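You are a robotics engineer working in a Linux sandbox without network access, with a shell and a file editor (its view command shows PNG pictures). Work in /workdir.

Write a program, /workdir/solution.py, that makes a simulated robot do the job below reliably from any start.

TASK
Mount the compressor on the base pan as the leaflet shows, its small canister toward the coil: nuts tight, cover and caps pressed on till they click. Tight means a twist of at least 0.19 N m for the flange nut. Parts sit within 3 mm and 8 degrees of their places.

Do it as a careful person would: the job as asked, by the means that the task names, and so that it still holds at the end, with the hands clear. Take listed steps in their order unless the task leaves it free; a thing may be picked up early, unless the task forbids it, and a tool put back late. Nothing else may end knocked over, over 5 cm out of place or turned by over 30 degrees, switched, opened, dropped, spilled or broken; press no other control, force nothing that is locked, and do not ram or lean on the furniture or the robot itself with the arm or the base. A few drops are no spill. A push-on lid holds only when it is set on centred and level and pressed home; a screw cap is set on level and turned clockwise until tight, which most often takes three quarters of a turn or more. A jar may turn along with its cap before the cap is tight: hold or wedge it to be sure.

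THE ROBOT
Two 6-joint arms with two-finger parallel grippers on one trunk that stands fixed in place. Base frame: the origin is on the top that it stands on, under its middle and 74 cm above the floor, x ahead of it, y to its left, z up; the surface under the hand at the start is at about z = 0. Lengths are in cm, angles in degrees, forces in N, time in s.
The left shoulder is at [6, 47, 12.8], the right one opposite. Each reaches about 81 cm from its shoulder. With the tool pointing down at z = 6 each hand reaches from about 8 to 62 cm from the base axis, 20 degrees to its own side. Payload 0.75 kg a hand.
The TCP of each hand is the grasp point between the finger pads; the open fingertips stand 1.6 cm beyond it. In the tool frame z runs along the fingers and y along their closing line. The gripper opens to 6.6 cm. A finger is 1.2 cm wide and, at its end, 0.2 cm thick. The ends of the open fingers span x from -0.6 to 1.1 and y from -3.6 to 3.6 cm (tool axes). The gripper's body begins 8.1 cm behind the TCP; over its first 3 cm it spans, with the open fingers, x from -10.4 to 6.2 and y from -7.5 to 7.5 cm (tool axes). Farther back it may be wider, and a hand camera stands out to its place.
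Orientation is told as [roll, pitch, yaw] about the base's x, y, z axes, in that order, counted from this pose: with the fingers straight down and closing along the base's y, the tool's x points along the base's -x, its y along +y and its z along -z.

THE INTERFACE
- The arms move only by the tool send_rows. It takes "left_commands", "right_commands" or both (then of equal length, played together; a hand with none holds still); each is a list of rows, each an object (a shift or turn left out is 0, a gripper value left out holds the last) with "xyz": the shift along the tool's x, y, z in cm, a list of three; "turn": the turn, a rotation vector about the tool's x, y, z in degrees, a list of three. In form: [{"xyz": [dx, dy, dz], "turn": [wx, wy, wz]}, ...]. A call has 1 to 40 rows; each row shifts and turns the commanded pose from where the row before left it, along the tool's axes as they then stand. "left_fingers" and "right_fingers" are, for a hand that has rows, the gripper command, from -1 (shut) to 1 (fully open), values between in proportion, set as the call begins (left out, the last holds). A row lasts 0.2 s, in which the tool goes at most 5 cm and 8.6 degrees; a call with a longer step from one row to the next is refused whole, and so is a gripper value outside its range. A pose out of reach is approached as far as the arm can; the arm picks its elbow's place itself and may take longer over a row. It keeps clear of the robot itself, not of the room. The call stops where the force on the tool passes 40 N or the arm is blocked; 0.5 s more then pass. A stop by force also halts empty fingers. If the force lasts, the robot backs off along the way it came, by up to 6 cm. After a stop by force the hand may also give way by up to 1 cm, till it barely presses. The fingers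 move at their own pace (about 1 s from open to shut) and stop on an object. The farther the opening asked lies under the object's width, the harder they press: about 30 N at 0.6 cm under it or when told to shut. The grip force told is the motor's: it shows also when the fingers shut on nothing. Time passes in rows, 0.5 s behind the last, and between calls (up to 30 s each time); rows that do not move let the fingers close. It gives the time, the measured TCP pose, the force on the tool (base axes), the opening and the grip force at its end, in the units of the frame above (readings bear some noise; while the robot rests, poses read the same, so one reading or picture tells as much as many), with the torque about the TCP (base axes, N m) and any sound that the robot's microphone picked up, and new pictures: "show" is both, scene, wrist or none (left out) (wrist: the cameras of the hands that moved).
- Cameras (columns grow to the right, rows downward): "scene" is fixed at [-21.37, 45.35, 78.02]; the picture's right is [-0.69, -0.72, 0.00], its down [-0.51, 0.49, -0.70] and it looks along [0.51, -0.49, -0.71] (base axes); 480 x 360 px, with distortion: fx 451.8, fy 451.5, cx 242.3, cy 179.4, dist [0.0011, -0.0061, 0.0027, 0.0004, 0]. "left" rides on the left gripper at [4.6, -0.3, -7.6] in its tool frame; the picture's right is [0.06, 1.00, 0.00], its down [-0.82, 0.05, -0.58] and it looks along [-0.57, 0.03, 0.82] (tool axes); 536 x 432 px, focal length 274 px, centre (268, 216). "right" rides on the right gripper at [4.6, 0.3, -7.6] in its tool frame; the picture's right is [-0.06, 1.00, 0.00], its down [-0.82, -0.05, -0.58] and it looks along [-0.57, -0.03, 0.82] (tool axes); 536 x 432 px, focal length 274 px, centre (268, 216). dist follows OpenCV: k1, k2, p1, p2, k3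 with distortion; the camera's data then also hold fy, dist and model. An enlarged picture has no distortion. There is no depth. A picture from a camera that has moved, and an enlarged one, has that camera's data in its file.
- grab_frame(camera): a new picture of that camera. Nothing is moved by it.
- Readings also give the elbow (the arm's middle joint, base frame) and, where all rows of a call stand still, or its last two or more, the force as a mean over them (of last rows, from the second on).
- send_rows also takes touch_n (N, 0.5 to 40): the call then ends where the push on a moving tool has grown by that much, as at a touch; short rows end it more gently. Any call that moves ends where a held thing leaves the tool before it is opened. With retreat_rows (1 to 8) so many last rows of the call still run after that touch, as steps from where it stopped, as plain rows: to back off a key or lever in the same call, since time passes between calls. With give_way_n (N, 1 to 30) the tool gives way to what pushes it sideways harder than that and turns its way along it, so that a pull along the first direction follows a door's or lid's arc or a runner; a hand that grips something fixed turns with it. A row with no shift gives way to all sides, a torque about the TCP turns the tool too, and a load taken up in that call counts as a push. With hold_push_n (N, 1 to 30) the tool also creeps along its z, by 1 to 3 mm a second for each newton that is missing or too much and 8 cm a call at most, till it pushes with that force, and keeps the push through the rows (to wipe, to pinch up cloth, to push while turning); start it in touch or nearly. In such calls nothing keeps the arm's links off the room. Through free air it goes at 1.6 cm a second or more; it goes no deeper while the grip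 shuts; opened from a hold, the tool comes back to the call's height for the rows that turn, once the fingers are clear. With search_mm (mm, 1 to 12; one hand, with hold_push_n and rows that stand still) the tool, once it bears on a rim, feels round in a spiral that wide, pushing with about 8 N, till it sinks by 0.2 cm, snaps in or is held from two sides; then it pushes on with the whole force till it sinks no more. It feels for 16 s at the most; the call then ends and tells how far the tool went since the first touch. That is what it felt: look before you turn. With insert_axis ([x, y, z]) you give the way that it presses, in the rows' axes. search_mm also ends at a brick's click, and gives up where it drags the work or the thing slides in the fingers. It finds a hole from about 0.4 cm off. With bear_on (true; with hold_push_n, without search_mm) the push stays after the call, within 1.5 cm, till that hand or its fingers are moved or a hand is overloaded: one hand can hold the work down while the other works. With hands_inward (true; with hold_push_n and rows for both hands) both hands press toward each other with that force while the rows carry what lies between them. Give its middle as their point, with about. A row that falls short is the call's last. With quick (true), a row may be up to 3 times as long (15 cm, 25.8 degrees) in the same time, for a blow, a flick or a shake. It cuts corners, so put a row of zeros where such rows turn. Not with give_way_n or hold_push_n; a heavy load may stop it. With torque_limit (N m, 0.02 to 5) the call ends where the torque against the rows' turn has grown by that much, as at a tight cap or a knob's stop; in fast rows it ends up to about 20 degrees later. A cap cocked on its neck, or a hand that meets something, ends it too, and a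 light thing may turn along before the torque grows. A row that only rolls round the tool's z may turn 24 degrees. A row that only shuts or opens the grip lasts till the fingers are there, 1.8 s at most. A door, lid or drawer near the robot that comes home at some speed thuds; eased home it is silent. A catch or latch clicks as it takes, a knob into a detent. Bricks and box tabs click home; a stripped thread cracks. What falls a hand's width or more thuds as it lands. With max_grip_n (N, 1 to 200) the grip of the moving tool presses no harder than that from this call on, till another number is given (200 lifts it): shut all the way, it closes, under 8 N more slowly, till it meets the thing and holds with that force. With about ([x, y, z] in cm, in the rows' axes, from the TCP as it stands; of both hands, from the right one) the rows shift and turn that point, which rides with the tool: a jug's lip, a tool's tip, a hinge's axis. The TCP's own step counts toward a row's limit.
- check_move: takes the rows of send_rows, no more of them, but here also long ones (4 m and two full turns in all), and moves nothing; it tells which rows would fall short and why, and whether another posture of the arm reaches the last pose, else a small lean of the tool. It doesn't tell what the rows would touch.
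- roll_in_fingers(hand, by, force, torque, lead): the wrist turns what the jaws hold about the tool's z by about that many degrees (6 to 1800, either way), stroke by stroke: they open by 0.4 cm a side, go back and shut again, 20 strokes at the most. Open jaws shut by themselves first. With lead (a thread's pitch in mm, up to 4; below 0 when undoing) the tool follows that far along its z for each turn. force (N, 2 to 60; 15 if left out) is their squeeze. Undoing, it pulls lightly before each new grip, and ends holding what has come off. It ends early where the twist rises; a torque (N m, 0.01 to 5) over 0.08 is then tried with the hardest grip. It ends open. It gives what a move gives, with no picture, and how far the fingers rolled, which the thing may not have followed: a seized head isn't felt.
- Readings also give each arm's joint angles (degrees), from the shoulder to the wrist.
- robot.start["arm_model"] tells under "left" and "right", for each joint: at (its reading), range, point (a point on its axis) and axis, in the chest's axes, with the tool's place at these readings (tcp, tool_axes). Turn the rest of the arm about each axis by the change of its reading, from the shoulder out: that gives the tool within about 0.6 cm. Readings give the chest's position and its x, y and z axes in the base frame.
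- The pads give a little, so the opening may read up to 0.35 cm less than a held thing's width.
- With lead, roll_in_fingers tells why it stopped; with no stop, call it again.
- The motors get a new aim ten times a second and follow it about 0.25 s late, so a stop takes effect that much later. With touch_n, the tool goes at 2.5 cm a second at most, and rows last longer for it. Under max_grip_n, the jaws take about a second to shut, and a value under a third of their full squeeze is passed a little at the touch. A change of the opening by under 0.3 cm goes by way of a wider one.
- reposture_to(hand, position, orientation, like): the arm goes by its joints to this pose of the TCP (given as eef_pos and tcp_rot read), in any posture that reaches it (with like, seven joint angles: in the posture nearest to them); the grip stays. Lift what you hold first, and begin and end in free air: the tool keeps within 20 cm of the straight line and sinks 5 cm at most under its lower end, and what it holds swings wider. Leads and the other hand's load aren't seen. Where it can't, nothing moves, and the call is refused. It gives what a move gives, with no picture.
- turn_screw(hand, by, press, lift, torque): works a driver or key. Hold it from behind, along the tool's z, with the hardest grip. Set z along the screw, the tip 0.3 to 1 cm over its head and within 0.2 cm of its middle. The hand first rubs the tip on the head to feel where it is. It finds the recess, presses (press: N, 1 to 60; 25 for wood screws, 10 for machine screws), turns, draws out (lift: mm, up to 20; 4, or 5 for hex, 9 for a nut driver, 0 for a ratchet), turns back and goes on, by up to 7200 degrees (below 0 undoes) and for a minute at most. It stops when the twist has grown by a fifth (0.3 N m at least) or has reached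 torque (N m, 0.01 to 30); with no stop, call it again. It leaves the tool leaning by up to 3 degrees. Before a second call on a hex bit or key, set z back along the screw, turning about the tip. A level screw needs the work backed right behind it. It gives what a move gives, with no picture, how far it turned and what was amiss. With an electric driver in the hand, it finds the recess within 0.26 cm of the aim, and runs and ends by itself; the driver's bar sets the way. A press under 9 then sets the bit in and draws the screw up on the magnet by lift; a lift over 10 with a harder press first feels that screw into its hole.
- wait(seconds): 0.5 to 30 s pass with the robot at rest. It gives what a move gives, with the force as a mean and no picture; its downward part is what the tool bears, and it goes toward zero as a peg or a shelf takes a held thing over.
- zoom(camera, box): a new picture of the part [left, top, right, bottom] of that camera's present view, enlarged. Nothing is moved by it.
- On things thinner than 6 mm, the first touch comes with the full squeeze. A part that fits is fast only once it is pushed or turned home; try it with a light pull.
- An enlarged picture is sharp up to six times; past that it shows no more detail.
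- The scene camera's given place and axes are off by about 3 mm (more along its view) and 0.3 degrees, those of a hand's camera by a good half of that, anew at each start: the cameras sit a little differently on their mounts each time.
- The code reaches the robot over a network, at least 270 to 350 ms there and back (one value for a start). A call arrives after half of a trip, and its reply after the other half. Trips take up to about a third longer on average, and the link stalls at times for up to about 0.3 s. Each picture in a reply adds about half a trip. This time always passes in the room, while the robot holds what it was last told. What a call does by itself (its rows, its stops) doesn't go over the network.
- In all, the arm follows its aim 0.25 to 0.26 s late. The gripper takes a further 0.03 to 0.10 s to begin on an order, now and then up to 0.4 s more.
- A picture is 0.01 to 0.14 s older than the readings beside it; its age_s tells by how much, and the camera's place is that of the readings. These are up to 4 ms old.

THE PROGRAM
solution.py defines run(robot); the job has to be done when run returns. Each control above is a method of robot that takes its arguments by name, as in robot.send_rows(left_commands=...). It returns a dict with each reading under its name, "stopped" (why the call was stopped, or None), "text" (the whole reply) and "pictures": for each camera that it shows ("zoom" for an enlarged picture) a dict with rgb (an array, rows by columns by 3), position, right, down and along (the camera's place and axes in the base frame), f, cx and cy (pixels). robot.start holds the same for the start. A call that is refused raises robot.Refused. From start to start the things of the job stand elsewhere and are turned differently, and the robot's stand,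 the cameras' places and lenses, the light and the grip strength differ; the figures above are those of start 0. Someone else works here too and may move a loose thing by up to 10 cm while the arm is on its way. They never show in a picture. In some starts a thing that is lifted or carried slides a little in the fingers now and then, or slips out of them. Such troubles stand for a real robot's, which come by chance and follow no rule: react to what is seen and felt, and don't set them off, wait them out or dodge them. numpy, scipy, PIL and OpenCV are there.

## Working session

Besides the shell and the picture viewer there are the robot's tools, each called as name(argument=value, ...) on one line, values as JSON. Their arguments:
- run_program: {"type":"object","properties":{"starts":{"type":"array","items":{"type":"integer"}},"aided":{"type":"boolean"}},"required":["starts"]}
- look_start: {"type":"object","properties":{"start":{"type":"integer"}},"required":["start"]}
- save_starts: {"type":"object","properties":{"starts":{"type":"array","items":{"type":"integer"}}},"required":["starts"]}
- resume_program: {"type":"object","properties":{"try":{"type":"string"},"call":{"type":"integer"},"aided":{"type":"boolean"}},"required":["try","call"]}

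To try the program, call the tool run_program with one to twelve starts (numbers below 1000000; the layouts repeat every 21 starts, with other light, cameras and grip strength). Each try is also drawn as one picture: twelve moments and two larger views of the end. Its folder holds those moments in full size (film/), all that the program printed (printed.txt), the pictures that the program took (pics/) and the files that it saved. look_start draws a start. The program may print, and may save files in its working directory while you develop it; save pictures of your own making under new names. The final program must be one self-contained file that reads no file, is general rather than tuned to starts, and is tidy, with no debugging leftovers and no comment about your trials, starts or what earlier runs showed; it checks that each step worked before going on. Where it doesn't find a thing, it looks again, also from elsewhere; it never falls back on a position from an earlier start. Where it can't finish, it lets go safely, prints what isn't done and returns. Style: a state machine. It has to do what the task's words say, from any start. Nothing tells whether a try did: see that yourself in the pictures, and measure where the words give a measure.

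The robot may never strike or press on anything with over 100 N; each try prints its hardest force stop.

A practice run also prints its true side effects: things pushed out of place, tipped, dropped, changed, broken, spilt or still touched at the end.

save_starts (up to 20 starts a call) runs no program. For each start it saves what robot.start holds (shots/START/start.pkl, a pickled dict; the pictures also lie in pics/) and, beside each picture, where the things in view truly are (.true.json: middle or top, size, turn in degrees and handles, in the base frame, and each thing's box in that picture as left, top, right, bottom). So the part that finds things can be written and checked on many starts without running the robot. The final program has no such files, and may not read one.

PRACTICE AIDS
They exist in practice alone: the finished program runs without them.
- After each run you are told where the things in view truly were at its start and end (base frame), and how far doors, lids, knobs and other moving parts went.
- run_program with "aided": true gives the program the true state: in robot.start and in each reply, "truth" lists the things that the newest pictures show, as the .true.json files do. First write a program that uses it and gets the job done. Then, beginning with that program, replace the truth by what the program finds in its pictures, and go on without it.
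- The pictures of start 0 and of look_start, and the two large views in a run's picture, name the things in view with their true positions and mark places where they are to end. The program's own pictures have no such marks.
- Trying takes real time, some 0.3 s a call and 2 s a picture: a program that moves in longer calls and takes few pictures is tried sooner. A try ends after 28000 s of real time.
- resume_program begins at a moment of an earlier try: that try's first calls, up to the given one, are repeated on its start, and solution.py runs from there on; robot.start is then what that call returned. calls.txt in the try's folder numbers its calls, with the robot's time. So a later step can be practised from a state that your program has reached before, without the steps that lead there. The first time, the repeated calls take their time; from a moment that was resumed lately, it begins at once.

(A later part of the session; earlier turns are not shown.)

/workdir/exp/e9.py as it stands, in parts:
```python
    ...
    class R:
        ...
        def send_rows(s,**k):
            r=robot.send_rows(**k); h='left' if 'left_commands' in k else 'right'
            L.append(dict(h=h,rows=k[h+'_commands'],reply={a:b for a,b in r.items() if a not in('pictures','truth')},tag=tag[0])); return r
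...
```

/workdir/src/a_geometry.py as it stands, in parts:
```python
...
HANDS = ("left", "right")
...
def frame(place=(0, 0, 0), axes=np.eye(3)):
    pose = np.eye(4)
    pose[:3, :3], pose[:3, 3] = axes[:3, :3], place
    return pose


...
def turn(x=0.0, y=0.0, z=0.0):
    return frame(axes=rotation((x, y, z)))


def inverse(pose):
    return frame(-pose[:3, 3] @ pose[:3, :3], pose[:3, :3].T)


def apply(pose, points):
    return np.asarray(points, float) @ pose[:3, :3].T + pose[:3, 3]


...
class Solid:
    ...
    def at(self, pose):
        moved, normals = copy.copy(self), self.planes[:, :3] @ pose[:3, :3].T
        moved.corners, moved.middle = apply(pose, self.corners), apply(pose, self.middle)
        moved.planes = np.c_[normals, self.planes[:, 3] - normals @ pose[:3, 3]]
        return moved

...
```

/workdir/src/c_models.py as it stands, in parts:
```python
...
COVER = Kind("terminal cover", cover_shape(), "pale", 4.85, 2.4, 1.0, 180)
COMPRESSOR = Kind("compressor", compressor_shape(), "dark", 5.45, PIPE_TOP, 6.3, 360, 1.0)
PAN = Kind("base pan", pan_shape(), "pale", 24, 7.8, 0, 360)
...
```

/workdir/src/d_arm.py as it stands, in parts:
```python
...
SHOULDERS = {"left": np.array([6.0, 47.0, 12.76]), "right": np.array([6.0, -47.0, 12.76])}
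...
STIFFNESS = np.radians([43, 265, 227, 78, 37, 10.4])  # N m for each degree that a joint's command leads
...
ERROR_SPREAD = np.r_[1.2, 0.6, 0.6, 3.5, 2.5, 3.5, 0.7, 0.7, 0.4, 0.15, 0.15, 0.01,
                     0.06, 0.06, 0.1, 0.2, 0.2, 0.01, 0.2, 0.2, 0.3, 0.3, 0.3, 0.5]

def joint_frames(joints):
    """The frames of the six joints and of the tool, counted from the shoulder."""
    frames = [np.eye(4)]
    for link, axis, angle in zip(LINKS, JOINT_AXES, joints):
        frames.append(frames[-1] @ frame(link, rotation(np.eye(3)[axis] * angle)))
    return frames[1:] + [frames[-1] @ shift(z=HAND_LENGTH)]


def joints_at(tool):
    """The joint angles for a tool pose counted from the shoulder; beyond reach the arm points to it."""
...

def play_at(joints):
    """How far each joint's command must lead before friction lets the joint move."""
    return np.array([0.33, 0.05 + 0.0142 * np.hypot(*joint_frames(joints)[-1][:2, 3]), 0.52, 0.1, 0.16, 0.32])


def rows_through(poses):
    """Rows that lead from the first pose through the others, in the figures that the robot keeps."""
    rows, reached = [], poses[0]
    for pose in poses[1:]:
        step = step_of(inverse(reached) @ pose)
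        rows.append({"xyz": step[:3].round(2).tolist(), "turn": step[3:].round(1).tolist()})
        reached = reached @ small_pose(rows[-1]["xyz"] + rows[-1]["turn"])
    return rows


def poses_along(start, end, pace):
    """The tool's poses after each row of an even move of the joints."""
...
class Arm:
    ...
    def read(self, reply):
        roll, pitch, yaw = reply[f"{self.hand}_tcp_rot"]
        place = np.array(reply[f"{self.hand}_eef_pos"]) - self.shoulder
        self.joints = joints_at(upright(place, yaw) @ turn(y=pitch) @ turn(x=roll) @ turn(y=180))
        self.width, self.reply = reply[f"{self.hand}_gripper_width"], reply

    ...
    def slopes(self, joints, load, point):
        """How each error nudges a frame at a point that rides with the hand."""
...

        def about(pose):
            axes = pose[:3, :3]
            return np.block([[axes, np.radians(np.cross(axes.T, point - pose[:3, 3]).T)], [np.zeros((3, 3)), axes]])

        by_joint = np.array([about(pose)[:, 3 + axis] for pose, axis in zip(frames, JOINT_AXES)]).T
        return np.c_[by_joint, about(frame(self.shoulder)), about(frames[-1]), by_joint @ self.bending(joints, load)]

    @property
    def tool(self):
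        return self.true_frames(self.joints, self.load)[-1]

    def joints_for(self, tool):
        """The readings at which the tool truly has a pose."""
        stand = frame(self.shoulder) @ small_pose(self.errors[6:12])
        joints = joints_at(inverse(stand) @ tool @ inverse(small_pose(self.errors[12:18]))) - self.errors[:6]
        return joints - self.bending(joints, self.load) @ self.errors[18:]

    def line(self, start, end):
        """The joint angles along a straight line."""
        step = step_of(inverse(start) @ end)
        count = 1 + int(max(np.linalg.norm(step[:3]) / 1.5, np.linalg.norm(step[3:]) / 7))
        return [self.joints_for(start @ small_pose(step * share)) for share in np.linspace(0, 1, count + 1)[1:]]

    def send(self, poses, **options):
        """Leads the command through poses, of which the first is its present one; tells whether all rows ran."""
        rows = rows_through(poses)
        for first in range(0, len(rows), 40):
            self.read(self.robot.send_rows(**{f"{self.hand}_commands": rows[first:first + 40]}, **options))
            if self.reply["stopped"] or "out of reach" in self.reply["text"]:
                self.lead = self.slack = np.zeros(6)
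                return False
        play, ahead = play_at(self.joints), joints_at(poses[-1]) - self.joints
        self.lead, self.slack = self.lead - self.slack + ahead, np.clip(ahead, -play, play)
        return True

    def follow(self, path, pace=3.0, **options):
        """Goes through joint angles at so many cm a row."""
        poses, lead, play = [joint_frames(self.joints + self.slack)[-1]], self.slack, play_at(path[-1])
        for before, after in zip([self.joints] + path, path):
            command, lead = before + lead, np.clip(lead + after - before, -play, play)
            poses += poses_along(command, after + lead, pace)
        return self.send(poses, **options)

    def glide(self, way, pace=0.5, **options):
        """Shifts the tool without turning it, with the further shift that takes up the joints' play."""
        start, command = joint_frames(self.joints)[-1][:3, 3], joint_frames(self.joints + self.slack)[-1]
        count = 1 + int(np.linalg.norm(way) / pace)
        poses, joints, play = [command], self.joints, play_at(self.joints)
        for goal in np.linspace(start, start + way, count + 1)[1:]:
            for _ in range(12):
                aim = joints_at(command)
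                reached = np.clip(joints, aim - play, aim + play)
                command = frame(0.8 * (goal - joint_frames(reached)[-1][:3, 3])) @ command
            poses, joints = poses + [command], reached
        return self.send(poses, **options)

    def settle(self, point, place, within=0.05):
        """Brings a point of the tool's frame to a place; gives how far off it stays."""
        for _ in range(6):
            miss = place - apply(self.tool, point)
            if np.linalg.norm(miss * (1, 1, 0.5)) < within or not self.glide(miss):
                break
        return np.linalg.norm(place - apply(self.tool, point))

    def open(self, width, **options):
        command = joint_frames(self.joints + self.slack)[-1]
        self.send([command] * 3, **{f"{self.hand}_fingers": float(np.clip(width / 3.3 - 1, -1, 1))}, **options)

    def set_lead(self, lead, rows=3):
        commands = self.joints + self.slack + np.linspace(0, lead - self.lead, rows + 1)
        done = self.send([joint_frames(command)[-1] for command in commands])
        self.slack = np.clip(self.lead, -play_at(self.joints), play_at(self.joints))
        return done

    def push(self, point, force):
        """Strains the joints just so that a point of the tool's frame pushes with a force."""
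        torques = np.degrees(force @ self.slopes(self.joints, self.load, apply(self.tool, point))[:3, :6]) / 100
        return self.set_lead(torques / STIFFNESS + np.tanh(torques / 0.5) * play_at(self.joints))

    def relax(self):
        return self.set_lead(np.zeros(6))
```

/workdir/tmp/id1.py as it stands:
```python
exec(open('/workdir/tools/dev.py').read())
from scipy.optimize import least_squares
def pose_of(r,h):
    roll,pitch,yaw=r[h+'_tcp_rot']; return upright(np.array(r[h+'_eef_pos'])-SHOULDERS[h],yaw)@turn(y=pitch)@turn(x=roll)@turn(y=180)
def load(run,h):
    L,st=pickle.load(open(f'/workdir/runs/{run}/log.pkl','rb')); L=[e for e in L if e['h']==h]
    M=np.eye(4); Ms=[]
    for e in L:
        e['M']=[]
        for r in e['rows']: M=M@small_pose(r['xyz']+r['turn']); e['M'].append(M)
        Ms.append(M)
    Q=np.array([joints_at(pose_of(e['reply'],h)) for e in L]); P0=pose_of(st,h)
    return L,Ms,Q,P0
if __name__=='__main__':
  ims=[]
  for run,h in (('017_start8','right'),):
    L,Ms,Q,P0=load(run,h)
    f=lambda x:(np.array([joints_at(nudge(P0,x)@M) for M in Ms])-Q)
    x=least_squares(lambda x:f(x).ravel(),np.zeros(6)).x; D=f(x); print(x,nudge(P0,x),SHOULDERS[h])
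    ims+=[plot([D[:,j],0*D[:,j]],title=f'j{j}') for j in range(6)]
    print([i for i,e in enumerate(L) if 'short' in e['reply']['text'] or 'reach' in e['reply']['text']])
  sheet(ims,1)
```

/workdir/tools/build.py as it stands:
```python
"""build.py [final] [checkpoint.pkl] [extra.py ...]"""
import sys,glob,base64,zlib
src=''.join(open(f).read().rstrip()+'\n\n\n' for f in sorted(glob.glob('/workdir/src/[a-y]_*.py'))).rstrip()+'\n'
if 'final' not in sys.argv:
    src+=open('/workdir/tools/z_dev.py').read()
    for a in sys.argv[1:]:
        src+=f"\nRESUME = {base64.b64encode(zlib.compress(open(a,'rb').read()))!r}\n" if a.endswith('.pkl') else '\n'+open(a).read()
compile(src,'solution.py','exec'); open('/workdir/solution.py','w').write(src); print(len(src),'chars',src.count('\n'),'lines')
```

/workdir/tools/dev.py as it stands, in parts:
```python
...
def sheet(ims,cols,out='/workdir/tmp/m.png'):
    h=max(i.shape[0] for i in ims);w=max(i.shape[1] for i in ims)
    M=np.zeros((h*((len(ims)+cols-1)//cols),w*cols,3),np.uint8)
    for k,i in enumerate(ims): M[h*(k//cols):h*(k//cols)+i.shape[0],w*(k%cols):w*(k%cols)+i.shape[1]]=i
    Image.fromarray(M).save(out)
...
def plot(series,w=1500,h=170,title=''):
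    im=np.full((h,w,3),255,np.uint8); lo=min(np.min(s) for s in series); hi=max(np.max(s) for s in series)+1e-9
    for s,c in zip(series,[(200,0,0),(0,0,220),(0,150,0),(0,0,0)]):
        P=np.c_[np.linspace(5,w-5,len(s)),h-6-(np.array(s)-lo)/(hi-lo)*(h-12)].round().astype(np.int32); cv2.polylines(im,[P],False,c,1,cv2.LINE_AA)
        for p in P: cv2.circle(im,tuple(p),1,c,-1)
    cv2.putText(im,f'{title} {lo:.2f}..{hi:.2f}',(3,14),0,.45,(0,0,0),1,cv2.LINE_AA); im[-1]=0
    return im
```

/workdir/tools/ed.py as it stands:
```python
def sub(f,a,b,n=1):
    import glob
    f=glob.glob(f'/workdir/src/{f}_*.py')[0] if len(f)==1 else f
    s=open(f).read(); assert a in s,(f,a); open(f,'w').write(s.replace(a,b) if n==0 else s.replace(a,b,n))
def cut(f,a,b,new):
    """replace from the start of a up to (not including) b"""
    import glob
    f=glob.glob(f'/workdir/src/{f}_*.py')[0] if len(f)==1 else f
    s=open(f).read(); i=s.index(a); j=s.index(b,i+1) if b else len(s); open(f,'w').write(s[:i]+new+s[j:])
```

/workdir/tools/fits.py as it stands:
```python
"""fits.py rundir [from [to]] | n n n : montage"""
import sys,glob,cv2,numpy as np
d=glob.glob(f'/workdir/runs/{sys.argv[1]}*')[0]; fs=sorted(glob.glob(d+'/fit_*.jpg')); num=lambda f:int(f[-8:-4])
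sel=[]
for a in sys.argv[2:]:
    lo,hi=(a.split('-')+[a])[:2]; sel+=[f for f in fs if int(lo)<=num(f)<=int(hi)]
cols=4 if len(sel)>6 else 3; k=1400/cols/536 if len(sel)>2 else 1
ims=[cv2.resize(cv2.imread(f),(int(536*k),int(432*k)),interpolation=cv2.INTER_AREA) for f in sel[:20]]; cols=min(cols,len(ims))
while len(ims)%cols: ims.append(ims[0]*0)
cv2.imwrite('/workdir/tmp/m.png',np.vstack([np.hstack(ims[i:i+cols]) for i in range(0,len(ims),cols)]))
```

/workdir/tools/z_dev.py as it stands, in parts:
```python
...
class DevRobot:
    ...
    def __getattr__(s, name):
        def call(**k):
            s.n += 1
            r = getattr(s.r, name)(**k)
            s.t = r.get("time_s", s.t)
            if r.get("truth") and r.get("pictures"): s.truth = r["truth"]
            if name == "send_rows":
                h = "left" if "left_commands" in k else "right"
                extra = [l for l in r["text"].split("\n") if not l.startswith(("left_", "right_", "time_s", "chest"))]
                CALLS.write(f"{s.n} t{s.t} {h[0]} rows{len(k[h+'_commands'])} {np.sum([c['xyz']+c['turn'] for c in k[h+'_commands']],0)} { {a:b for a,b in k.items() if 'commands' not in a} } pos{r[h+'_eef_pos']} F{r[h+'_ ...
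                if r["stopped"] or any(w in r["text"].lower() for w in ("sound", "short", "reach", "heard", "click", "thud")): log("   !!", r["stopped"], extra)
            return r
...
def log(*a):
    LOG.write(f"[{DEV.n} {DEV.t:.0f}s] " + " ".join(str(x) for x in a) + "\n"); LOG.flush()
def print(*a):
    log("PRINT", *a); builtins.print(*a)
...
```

View /workdir/tmp/m.png

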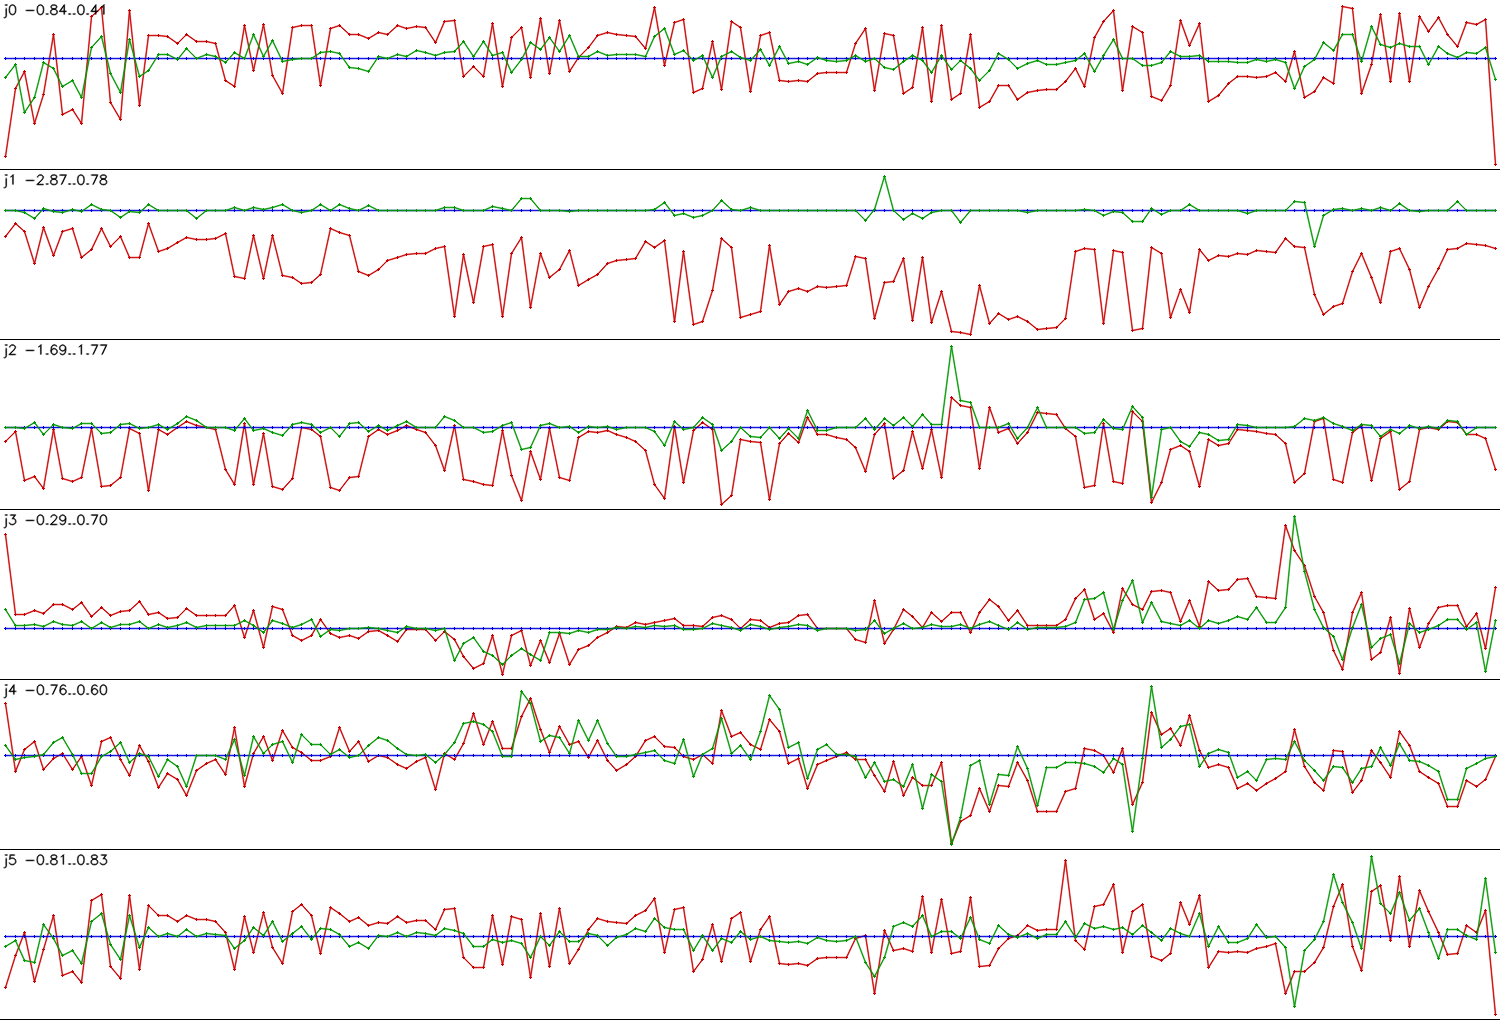

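```bash
cd /workdir && cat > tmp/id3.py <<'E'
exec(open('/workdir/tmp/id1.py').read().split("if __name__")[0])
DS=[(run,h)+load(run,h) for run in('017_start8','017_start4') for h in HANDS]
for run,h,L,Ms,Q,P0 in DS:
    J=np.array([e['reply'][h+'_joint angles'] for e in L])[:,[0,1,3,4,5,6]]; print((J-Q).mean(0),(J-Q).std(0))
def f(X):
    D=np.concatenate([np.array([joints_at(frame(P0[:3,3]+x)@turn(y=180)@M) for M in Ms])-Q for x,(run,h,L,Ms,Q,P0) in zip(X.reshape(4,3),DS)])
    out=[];co=[]
    for j in range(6):
        B={1:lev,2:lev[:,1:],4:lev[:,2:]}.get(j,np.zeros((len(Qa),0)))
        A=np.c_[sg[:,j],B*sg[:,j:j+1],B]
        w=(np.abs(sg[:,j])>.9)*1.+.2*(j not in(1,2))
        c=np.linalg.lstsq(A*w[:,None],D[:,j]*w)[0]; out.append((D[:,j]-A@c)*w); co.append(c)
    return np.array(out),co,D
Qa=np.concatenate([d[4] for d in DS]); lev=[]
for q in Qa:
    F=joint_frames(q); r=[(f_[:3,3]@F[0][:3,0]) for f_ in (F[1],F[2],F[3],F[-1])]; lev.append(np.diff(r)/30)
lev=np.array(lev); sg=np.tanh(np.diff(Qa,axis=0,prepend=Qa[:1])/.08); sg[[e['tag']=='go' for d in DS for e in d[2]]]=0
X=least_squares(lambda x:f(x)[0].ravel(),np.zeros(12),loss='soft_l1',f_scale=.1).x; R,co,D=f(X)
for x,d in zip(X.reshape(4,3),DS): print(d[:2],d[5][:3,3]+x+SHOULDERS[d[1]],x,joints_at(frame(d[5][:3,3]+x)@turn(y=180))-joints_at(d[5]),joints_at(d[5]))
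for c in co: print(c)
print(R.std(1)); sheet([plot([D[:314,j],0*D[:314,j],R[j][:314]],title=f'j{j}') for j in range(6)],1)
E
python3 tmp/id3.py
```

```text
[128.722   0.083  -0.076   0.976  -0.021 135.136] [ 15.079   0.053   0.08   14.481   0.081 200.826]
[-0.002  0.083 -0.071  0.011 -0.015 -0.059] [0.039 0.053 0.072 0.053 0.072 0.063]
[128.764   0.083  -0.083   0.937  -0.017 135.215] [ 15.102   0.052   0.075  14.145   0.075 200.813]
[-0.009  0.083 -0.075  0.025 -0.013 -0.064] [0.042 0.047 0.076 0.053 0.071 0.065]
('017_start8', 'left') [31.51  27.651 32.208] [-0.11   0.161  0.528] [ 0.155 -0.767 -0.197 -0.077 -0.096  0.028] [-37.335  -4.173  77.715   0.077 107.519 -37.208]
('017_start8', 'right') [ 39.505 -47.174  20.766] [ 0.055 -0.134  0.556] [-0.292 -0.706 -0.278  0.104 -0.116 -0.1  ] [-0.007 -3.839 99.479 -0.104 85.46  -0.198]
('017_start4', 'left') [30.607 28.75  32.713] [-0.013  0.2    0.563] [ 0.248 -0.627 -0.458  0.058  0.004  0.061] [-36.812  -6.676  79.554  -0.058 108.202 -36.625]
('017_start4', 'right') [35.137 -4.139 23.428] [ 0.187 -0.389  1.058] [-0.396 -1.78   1.162 -0.045 -0.742  0.093] [ 56.188  43.35   23.389   0.045 114.621  55.698]
[0.301]
[-0.355  0.477  0.789  0.209 -0.847 -0.713 -0.336]
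[ 0.872 -0.353  0.005 -0.47  -0.07 ]
[0.081]
[ 0.112  0.04  -0.572]
[0.297]
[0.196 0.153 0.206 0.099 0.183 0.215]
```

View /workdir/tmp/m.png

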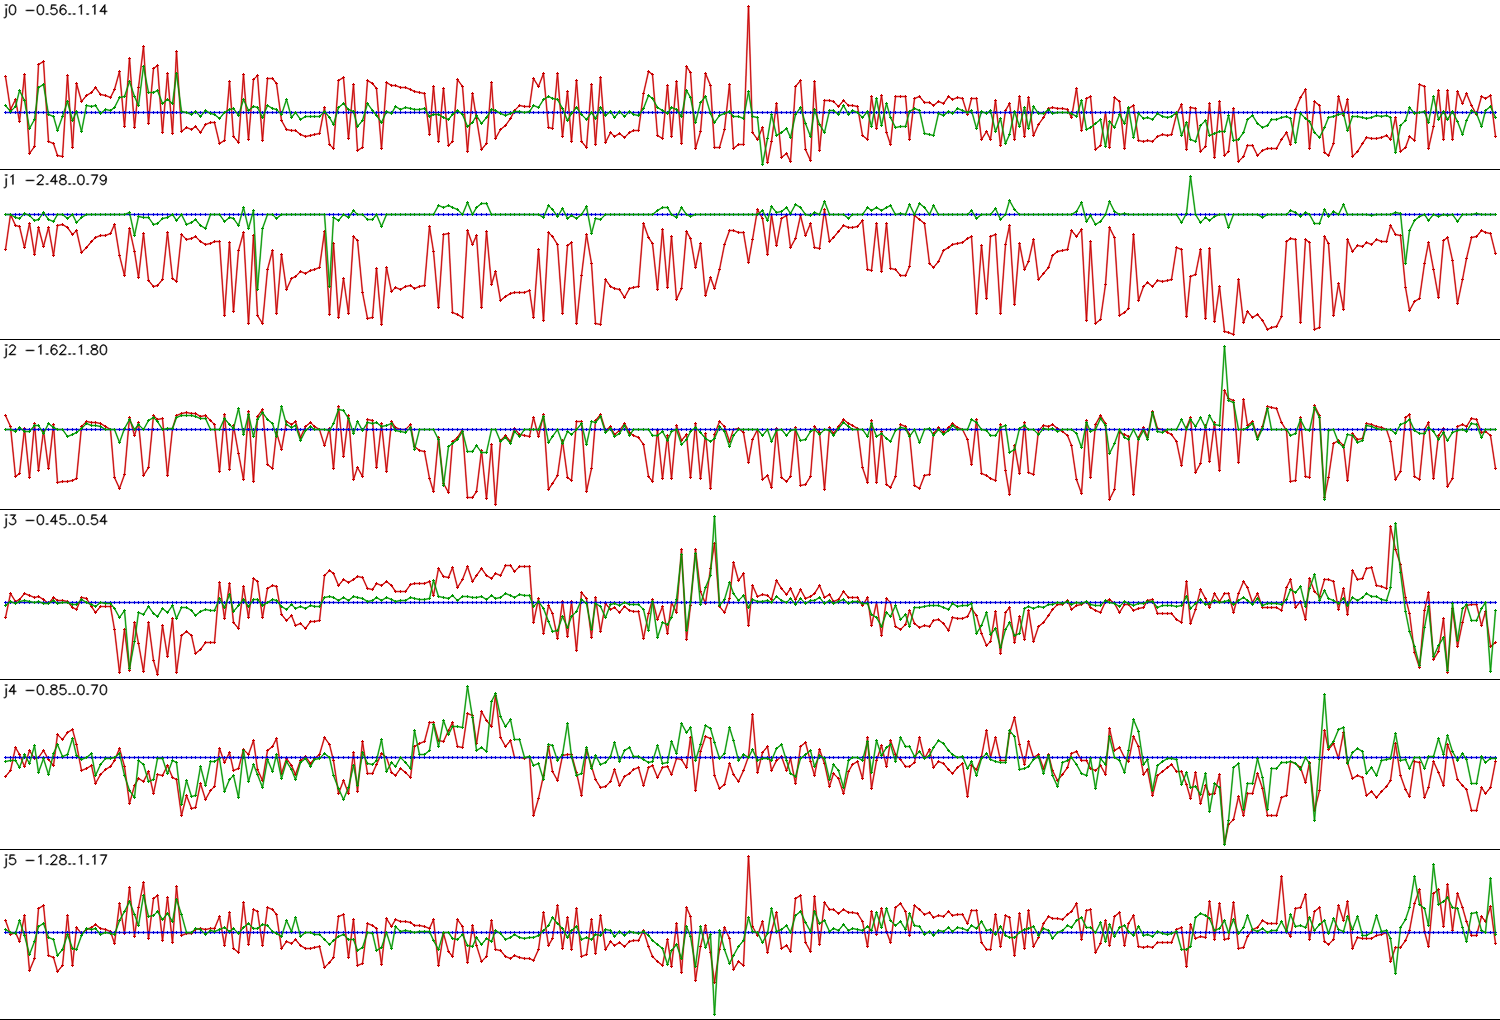

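```bash
cd /workdir && cat > tmp/id4.py <<'E'
exec(open('/workdir/tmp/id1.py').read().split("if __name__")[0])
DS=[(run,h)+load(run,h) for run in('017_start8','017_start4') for h in HANDS]
def levers(q):
    F=joint_frames(q); return np.diff([(f_[:3,3]@F[0][:3,0]) for f_ in (F[1],F[2],F[3],F[-1])])/30
def bias(q):
    l=levers(q); return -np.array([0,l@(.85,.71,.33),l@(0,.47,.07),0,l[2]*.57,0])
S=[]
for run,h,L,Ms,Q,P0 in DS:
    s=np.zeros(6); rec=[]
    for i in range(1,len(L)):
        q=Q[i-1]; c=q+bias(q)+s; C=joint_frames(c)[-1]@inverse(Ms[i-1])
        path=np.array([joints_at(C@M) for M in L[i]['M']])-c; path-=np.linspace(0,1,len(path)+1)[1:,None]*(bias(Q[i])-bias(q))
        Jv=np.array([(joint_frames(Q[i]+e*1e-3)[-1]-joint_frames(Q[i])[-1])@(.25,0,1.2,1) for e in np.eye(6)]).T[:3]/1e-3
        rad=joint_frames(Q[i])[0][:3,:3]
        rec.append((L[i]['tag'],path,Q[i]-q,levers(Q[i]),rad.T@Jv,Q[i])); p=play_at(q); s=np.clip(s+Q[i]-q,-p,p)
    S.append(rec)
def sim(x,recs=S,full=False):
    E=[]
    for rec in recs:
        s=np.zeros(6)
        for tag,path,dq,l,Jv,q in rec:
            p=np.array([x[0],x[1]+l@(.85,.71,.33)*x[6],x[2],x[3],x[4],x[5]]); m=np.zeros(6)
            for c in path: m=np.clip(m,s+c-p,s+c+p)
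            if tag=='go': s=s+c-m; e=Jv@(m-dq); E.append(e if full else 0*e); continue
            m=m+(s+c-m)*x[7:13]
            E.append(Jv@(m-dq)); s=np.clip(s+c-dq,-p,p)
            w=x[13]*np.clip((np.abs(dq)-.08)/.15,0,1); s=s*(1-w)+w*np.sign(dq)*p*(1-x[7:13])
    return np.array(E)
if __name__=='__main__':
  tags=np.array([r[0] for rec in S for r in rec]); el=np.array([r[5][2] for rec in S for r in rec])
  def rep(x):
    E=sim(x,full=True); print(x); print({t:np.sqrt((E[tags==t]**2).mean(0)) for t in('go','glide','down','zero')},'far',np.sqrt((E[(tags=='glide')&(el<60)]**2).mean(0)))
  x0=np.r_[.33,.05,.52,.1,.16,.32,.62,np.zeros(6),0.]; rep(x0)
  x=least_squares(lambda x:sim(x).ravel(),x0+.01,loss='soft_l1',f_scale=.05).x; rep(x)
  for rec in S: print(least_squares(lambda y:sim(np.r_[y[:3],x[3],y[3],x[5:]],[rec]).ravel(),x[[0,1,2,4]],loss='soft_l1',f_scale=.05).x)
  y=least_squares(lambda y:sim(np.r_[y,np.zeros(7)]).ravel(),x0[:7],loss='soft_l1',f_scale=.05).x; rep(np.r_[y,np.zeros(7)])
E
python3 tmp/id4.py
```

```text
[0.33 0.05 0.52 0.1  0.16 0.32 0.62 0.   0.   0.   0.   0.   0.   0.  ]
{'go': array([0.147, 0.19 , 0.162]), 'glide': array([0.08 , 0.076, 0.114]), 'down': array([0.061, 0.042, 0.109]), 'zero': array([0.015, 0.011, 0.033])} far [0.093 0.072 0.149]
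[0.335 0.058 0.617 0.158 0.178 0.358 0.579 0.107 0.035 0.135 0.257 0.378 4.296 0.287]
{'go': array([0.157, 0.166, 0.206]), 'glide': array([0.068, 0.066, 0.089]), 'down': array([0.049, 0.033, 0.081]), 'zero': array([0.011, 0.015, 0.024])} far [0.088 0.064 0.116]
[0.365 0.047 0.622 0.12 ]
[0.278 0.065 0.644 0.157]
[0.335 0.049 0.626 0.188]
[0.338 0.055 0.529 0.174]
[ 0.312  0.048  0.548  0.114  0.122 -0.075  0.568  0.     0.     0.     0.     0.     0.     0.   ]
{'go': array([0.143, 0.184, 0.152]), 'glide': array([0.073, 0.071, 0.091]), 'down': array([0.064, 0.042, 0.107]), 'zero': array([0.015, 0.011, 0.033])} far [0.081 0.067 0.12 ]
```

```bash
cd /workdir && python3 - <<'E'
exec(open('/workdir/tools/ed.py').read())
cut('d','def play_at','def rows_through','''def sag_at(joints, load):
    """How far each joint hangs beyond its command under the arm's weight and a load."""
    frames = joint_frames(joints)
    levers = np.diff([frames[index][:3, 3] @ frames[0][:3, 0] for index in (1, 2, 3, 6)]) / 30
    sag = np.zeros(6)
    sag[[1, 2, 4]] = np.array([[0.85, 0.71, 0.33], [0, 0.47, 0.07], [0, 0, 0.57]]) @ levers
    sag[[1, 2, 4]] += 0.3 * load * np.cumsum(levers[::-1])[::-1] / STIFFNESS[[1, 2, 4]]
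    return sag


def play_at(joints, load):
    """How far each joint's command must lead before friction lets the joint move."""
    return np.array([0.32, 0.055 + 0.57 * sag_at(joints, load)[1], 0.57, 0.12, 0.14, 0.3])


''')
cut('d','    def send(self',None,'''    @property
    def play(self):
        return play_at(self.joints, self.load)

    @property
    def command(self):
        """The joint angles that the motors are taken to aim at."""
        return self.joints - sag_at(self.joints, self.load) + self.slack

    def send(self, poses, **options):
        """Leads the command through poses; tells whether all rows ran."""
        rows = rows_through([joint_frames(self.command)[-1]] + poses)
        for first in range(0, len(rows), 40):
            self.read(self.robot.send_rows(**{f"{self.hand}_commands": rows[first:first + 40]}, **options))
            if self.reply["stopped"] or "out of reach" in self.reply["text"]:
                self.lead = self.slack = np.zeros(6)
                return False
        ahead = joints_at(poses[-1]) + sag_at(self.joints, self.load) - self.joints
        self.lead, self.slack = self.lead - self.slack + ahead, np.clip(ahead, -self.play, self.play)
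        return True

    def follow(self, path, pace=3.0, **options):
        """Goes through joint angles at up to so many cm a row."""
        poses, command, slack, play = [], self.command, self.slack, play_at(path[-1], self.load)
        for before, after in zip([self.joints] + path, path):
            slack = np.clip(slack + after - before, -play, play)
            start, command = command, after - sag_at(after, self.load) + slack
            poses += poses_along(start, command, pace)
        if not self.send(poses, **options):
            return False
        self.slack = slack
        return True

    def glide(self, way, pace=0.5, **options):
        """Shifts the tool without turning it, with the further shift that takes up the joints' play."""
        start, command = joint_frames(self.joints)[-1][:3, 3], joint_frames(self.command)[-1]
        poses, joints, play = [], self.joints, self.play
        for goal in np.linspace(start, start + way, 2 + int(np.linalg.norm(way) / pace))[1:]:
            for _ in range(12):
                aim = joints_at(command) + sag_at(joints, self.load)
                reached = np.clip(joints, aim - play, aim + play)
                command = frame(0.8 * (goal - joint_frames(reached)[-1][:3, 3])) @ command
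            poses, joints = poses + [command], reached
        return self.send(poses, **options)

    def settle(self, point, place, within=0.05):
        """Brings a point of the tool's frame to a place; gives how far off it stays."""
        for _ in range(8):
            miss = place - apply(self.tool, point)
            if np.linalg.norm(miss * (1, 1, 0.4)) < within or not self.glide(miss):
                break
        return np.linalg.norm(place - apply(self.tool, point))

    def open(self, width, **options):
        options[f"{self.hand}_fingers"] = float(np.clip(width / 3.3 - 1, -1, 1))
        self.send([joint_frames(self.command)[-1]] * 2, **options)

    def set_lead(self, lead, rows=3):
        commands = self.command + np.linspace(0, lead - self.lead, rows + 1)[1:]
        done = self.send([joint_frames(command)[-1] for command in commands])
        self.slack = np.clip(self.lead, -self.play, self.play)
        return done

    def push(self, point, force):
        """Strains the joints just so that a point of the tool's frame pushes with a force."""
        torques = np.degrees(force @ self.slopes(self.joints, self.load, apply(self.tool, point))[:3, :6]) / 100
        return self.set_lead(torques / STIFFNESS + np.tanh(torques / 0.5) * self.play)

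    def relax(self):
        return self.set_lead(np.zeros(6))


''')
sub('d','0.2, 0.2, 0.3, 0.3, 0.3, 0.5]','0.2, 0.2, 0.3, 0.08, 0.08, 0.13]')
sub('c','6.3, 360, 1.0','6.3, 360, 4.0')
sub('/workdir/tools/z_dev.py','("left_", "right_", "time_s", "chest")','("left", "right", "time_s", "chest")')
E
python3 tools/build.py
```

```text
74494 chars 1563 lines
```

run_program(starts=[8], aided=true)

```text
start 8: the program ran to its end; ended at 127 s after 67 calls; force stops 0; side effects: none; picture: runs/018_start8/film.png
truly, at the start (base frame, cm): compressor middle [29.0, 24.8, 6.4], turned -174.0 degrees; rubber grommet middle [14.2, -3.3, 0.8], turned -8.0 degrees; rubber grommet middle [13.5, -29.0, 0.8], turned 123.0 degrees; rubber grommet middle [9.4, -18.3, 0.8], turned -144.0 degrees; overload protector middle [18.1, 41.0, 0.7], turned 86.0 degrees; flange nut middle [30.8, -20.0, 0.5], turned -156.0 degrees; flange nut middle [30.9, -33.8, 0.5], turned -163.0 degrees; flange nut middle [17.3, -17.1, 0.5], turned 56.0 degrees; terminal cover middle [11.5, 13.4, 1.2], turned -146.0 degrees; red pipe cap middle [36.8, 38.2, 0.8], turned -4.0 degrees; blue pipe cap middle [31.7, 42.9, 0.8], turned 107.0 degrees; nut driver middle [33.0, -39.0, 9.3], turned -90.0 degrees; base pan middle [31.0, 0.0, 3.9], turned -90.0 degrees; leaflet middle [61.0, -10.7, 13.3], turned -81.0 degrees
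truly, at the end (base frame, cm): compressor middle [29.0, 24.8, 6.4], turned -174.0 degrees; rubber grommet middle [14.2, -3.3, 0.8], turned -8.0 degrees; rubber grommet middle [31.3, 6.1, 1.8], turned -166.0 degrees; rubber grommet middle [9.4, -18.3, 0.8], turned -144.0 degrees; overload protector middle [18.1, 41.0, 0.7], turned 86.0 degrees; flange nut middle [30.8, -20.0, 0.5], turned -156.0 degrees; flange nut middle [30.9, -33.8, 0.5], turned -163.0 degrees; flange nut middle [17.3, -17.1, 0.5], turned 56.0 degrees; terminal cover middle [11.5, 13.4, 1.2], turned -146.0 degrees; blue pipe cap middle [31.7, 42.9, 0.8], turned 107.0 degrees; base pan middle [31.0, 0.0, 3.9], turned -90.0 degrees; leaflet middle [61.0, -10.7, 13.3], turned -81.0 degrees; nut driver middle [33.0, -39.0, 9.3], turned -90.0 degrees
short 3.19
check: part not seen
```

```bash
cd /workdir && tail -n +18 runs/018_start8/log.txt | cut -c1-200; python3 tools/fits.py 018 44-200; grep -A1 -E "^(4[6-9]|5|6)" runs/018_start8/moves.txt | grep glide | cut -c1-150
```

```text
[31 76s]    fit grommet q0.70 shown1.00 at[ 13.87 -29.09   0.22] yaw0.0 tilt0.2 moved[ 0.16 -0.31  0.22 -0.14  0.16  0.03] truth[13.5, -29.0, 0.8] yaw123.0 tilt0 err[ 0.37 -0.08  0.22]
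[31 76s] STATE grasp grommet right w6.62 cost1.4 lean10 to seat0 cpu10
[34 80s]    fit grommet q0.74 shown1.00 at[ 13.9  -29.05  -0.01] yaw-0.0 tilt0.2 moved[ 0.06 -0.   -0.01  0.08  0.07 -0.03] truth[13.5, -29.0, 0.8] yaw123.0 tilt0 err[ 0.4  -0.05 -0.01]
[35 82s]    settle 1 miss [-0.05 -0.05 -0.04] q [ 66.  -9. 140.  -1.  60.   0.]
[38 87s]    settle 0 miss [ 0.03 -0.02  0.03] q [ 66.  -6. 142.  -1.  56.   1.]
[40 88s]    fit grommet q0.72 shown0.73 at[ 13.92 -29.11   0.1 ] yaw0.1 tilt0.8 moved[-0.05 -0.07  0.07  0.73 -0.25  0.02] truth[13.5, -29.0, 0.8] yaw123.0 tilt0 err[ 0.42 -0.12  0.1 ]
[40 88s] STATE carry grommet right w2.25  cpu11
[42 92s]    fit grommet q0.72 shown0.72 at[ 13.78 -29.09   2.53] yaw0.1 tilt0.9 moved[ 0.    0.   -0.    0.08 -0.05 -0.  ] truth[13.5, -29.0, 3.2] yaw123.0 tilt0 err[ 0.28 -0.1   0.13]
[43 99s] STATE align grommet right w2.25  cpu11
[44 99s]    fit grommet q0.69 shown0.72 at[30.02  3.4   4.69] yaw150.8 tilt0.4 moved[-0.01 -0.01 -0.   -0.05 -0.04  0.01] truth[29.5, 3.6, 5.3] yaw-87.0 tilt2 err[ 0.52 -0.2   0.19]
[45 99s]    fit landmark q0.97 shown1.00 at[31.44 -0.17  0.18] yaw0.2 tilt0.3 moved[ 0.49 -0.02  0.18 -0.05  0.27 -0.24] 
[49 105s]    settle 4 miss [ 0.   -0.07 -0.11] q [  66.   45.   53.   -8.   75. -148.]
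[57 114s]    settle 8 miss [-0.15 -0.1  -0.19] q [  66.   45.   54.   -8.   74. -148.]
[57 114s] STATE insert grommet right w2.25  cpu11
[62 120s] PRINT short 3.19
[62 120s] STATE release grommet right w2.25  cpu11
[64 121s]    fit grommet q0.70 shown0.73 at[31.84  5.3   3.53] yaw152.1 tilt1.7 moved[-0.   -0.    0.   -0.04  0.05  0.  ] truth[31.8, 5.3, 4.3] yaw-85.0 tilt3 err[ 0.03 -0.02  0.03]
[66 126s] STATE check grommet right w3.74  cpu12
[67 126s]    fit grommet q0.18 shown1.00 at[31.71  5.67  3.5 ] yaw152.2 tilt1.8 moved[-0.11  0.57 -0.01  0.26  0.    0.2 ] truth[31.3, 6.1, 1.8] yaw-166.0 tilt90 err[ 0.39 -0.45  2.5 ]
[67 126s] PRINT check: part not seen
      glide [ 2.33  1.67 -0.28] went [ 2.56  1.53 -0.24  0.01 -0.23  0.58] lead [-0.26  0.97 -0.86 -0.04  0.41 -0.08]
      glide [-0.24  0.13 -0.04] went [-0.11  0.15 -0.1  -0.    0.01  0.  ] lead [ 0.22  0.8  -0.67 -0.12  0.45  0.42]
      glide [-0.13 -0.02  0.06] went [-0.18 -0.18  0.05 -0.73  0.34  0.05] lead [ 0.25 -0.   -0.53 -0.14  0.32  0.49]
      glide [0.06 0.19 0.01] went [ 0.05  0.24  0.12  0.53 -0.23 -0.06] lead [ 0.21  0.96 -0.66 -0.15  0.07  0.45]
      glide [ 0.   -0.07 -0.71] went [ 0.11 -0.05 -0.59  0.34 -0.13 -0.  ] lead [-0.31  0.16  0.32 -0.08  0.18 -0.07]
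      glide [-0.11 -0.03 -0.13] went [-0.16 -0.06 -0.28 -0.2   0.11 -0.02] lead [ 0.21  0.18  0.03 -0.18  0.3   0.44]
      glide [0.05 0.03 0.16] went [-0.    0.02  0.09  0.    0.    0.  ] lead [-0.07  1.   -1.01 -0.13  0.47  0.12]
      glide [0.05 0.01 0.07] went [ 0.1   0.07  0.15  0.06 -0.09  0.11] lead [-0.38  0.89 -0.66 -0.04  0.28 -0.08]
      glide [-0.05 -0.06 -0.08] went [ 0.02 -0.09 -0.09 -0.14  0.02 -0.02] lead [-0.13  0.01  0.09 -0.04  0.31  0.15]
      glide [-0.07  0.03  0.01] went [-0.19 -0.09 -0.   -0.4   0.21 -0.02] lead [ 0.19  0.44 -0.84 -0.12  0.41  0.44]
      glide [0.13 0.14 0.02] went [ 0.28  0.22  0.22  0.4  -0.21  0.04] lead [-0.26  0.9  -0.46 -0.04 -0.04  0.07]
      glide [-0.16 -0.09 -0.2 ] went [-0.01 -0.   -0.01  0.14 -0.02 -0.09] lead [ 0.35  0.11  0.25 -0.15  0.26  0.59]
      glide [-0.15 -0.1  -0.3 ] went [-0.23  0.13 -0.12  0.08  0.07  0.01] lead [ 0.17 -0.11  1.03 -0.13 -0.18  0.23]
      glide [ 0.08 -0.15 -0.3 ] went [-0.06 -0.09 -0.2   0.   -0.01  0.19] lead [-0.47 -0.13  0.79 -0.04  0.01 -0.26]
      glide [ 0.14 -0.14 -0.3 ] went [ 0.   -0.01  0.    0.4  -0.21  0.12] lead [-0.66  0.18  0.75  0.01  0.16 -0.35]
      glide [ 0.13 -0.15 -0.3 ] went [ 0.   -0.01  0.    0.34 -0.13  0.12] lead [-0.83  0.46  0.92 -0.    0.08 -0.37]
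      glide [ 0.13 -0.15 -0.3 ] went [ 0.01 -0.    0.    0.2  -0.11  0.11] lead [-1.01  0.65  1.22  0.01 -0.2  -0.38]
```

View /workdir/tmp/m.png

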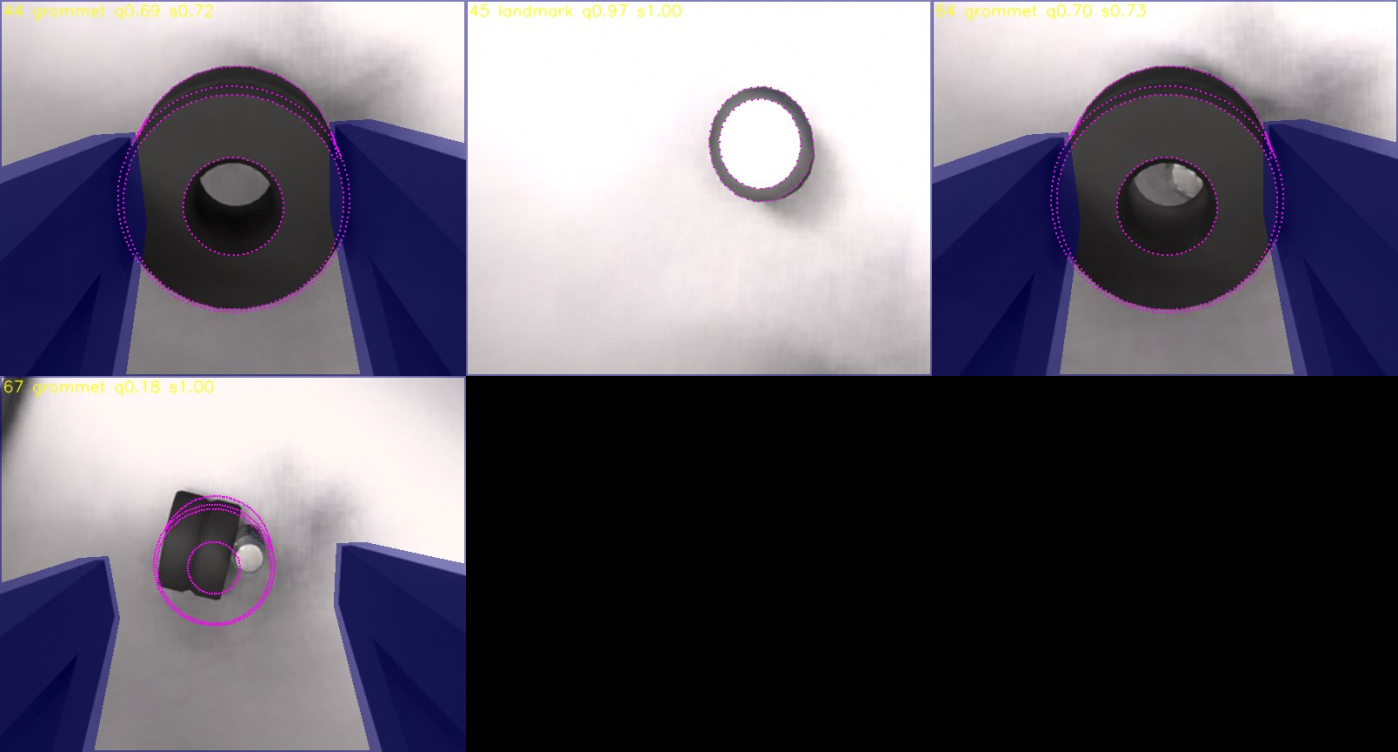

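```bash
cd /workdir && cat > tmp/id5.py <<'E'
exec(open('/workdir/tools/dev.py').read())
L=pickle.load(open('runs/012_start0/log.pkl','rb')); D=np.array([e['cmd']-e['q'] for e in L]); P=np.array([(joint_frames(e['q'])[-1]-joint_frames(e['cmd'])[-1])[:3,3]@joint_frames(e['q'])[0][:3,:3] for e in L])
print([(t,len(list(g))) for t,g in itertools.groupby(e['tag'] for e in L)])
sheet([plot([D[:,j]],title=f'j{j}',h=115) for j in range(6)]+[plot([P[:,j]],title='rtz'[j],h=115) for j in range(3)],1)
E
python3 tmp/id5.py
```

```text
Traceback (most recent call last):
  File "/workdir/tmp/id5.py", line 2, in <module>
    L=pickle.load(open('runs/012_start0/log.pkl','rb')); D=np.array([e['cmd']-e['q'] for e in L]); P=np.array([(joint_frames(e['q'])[-1]-joint_frames(e['cmd'])[-1])[:3,3]@joint_frames(e['q'])[0][:3,:3] for e in L])
                                                                     ~^^^^^^^
KeyError: 'cmd'
```

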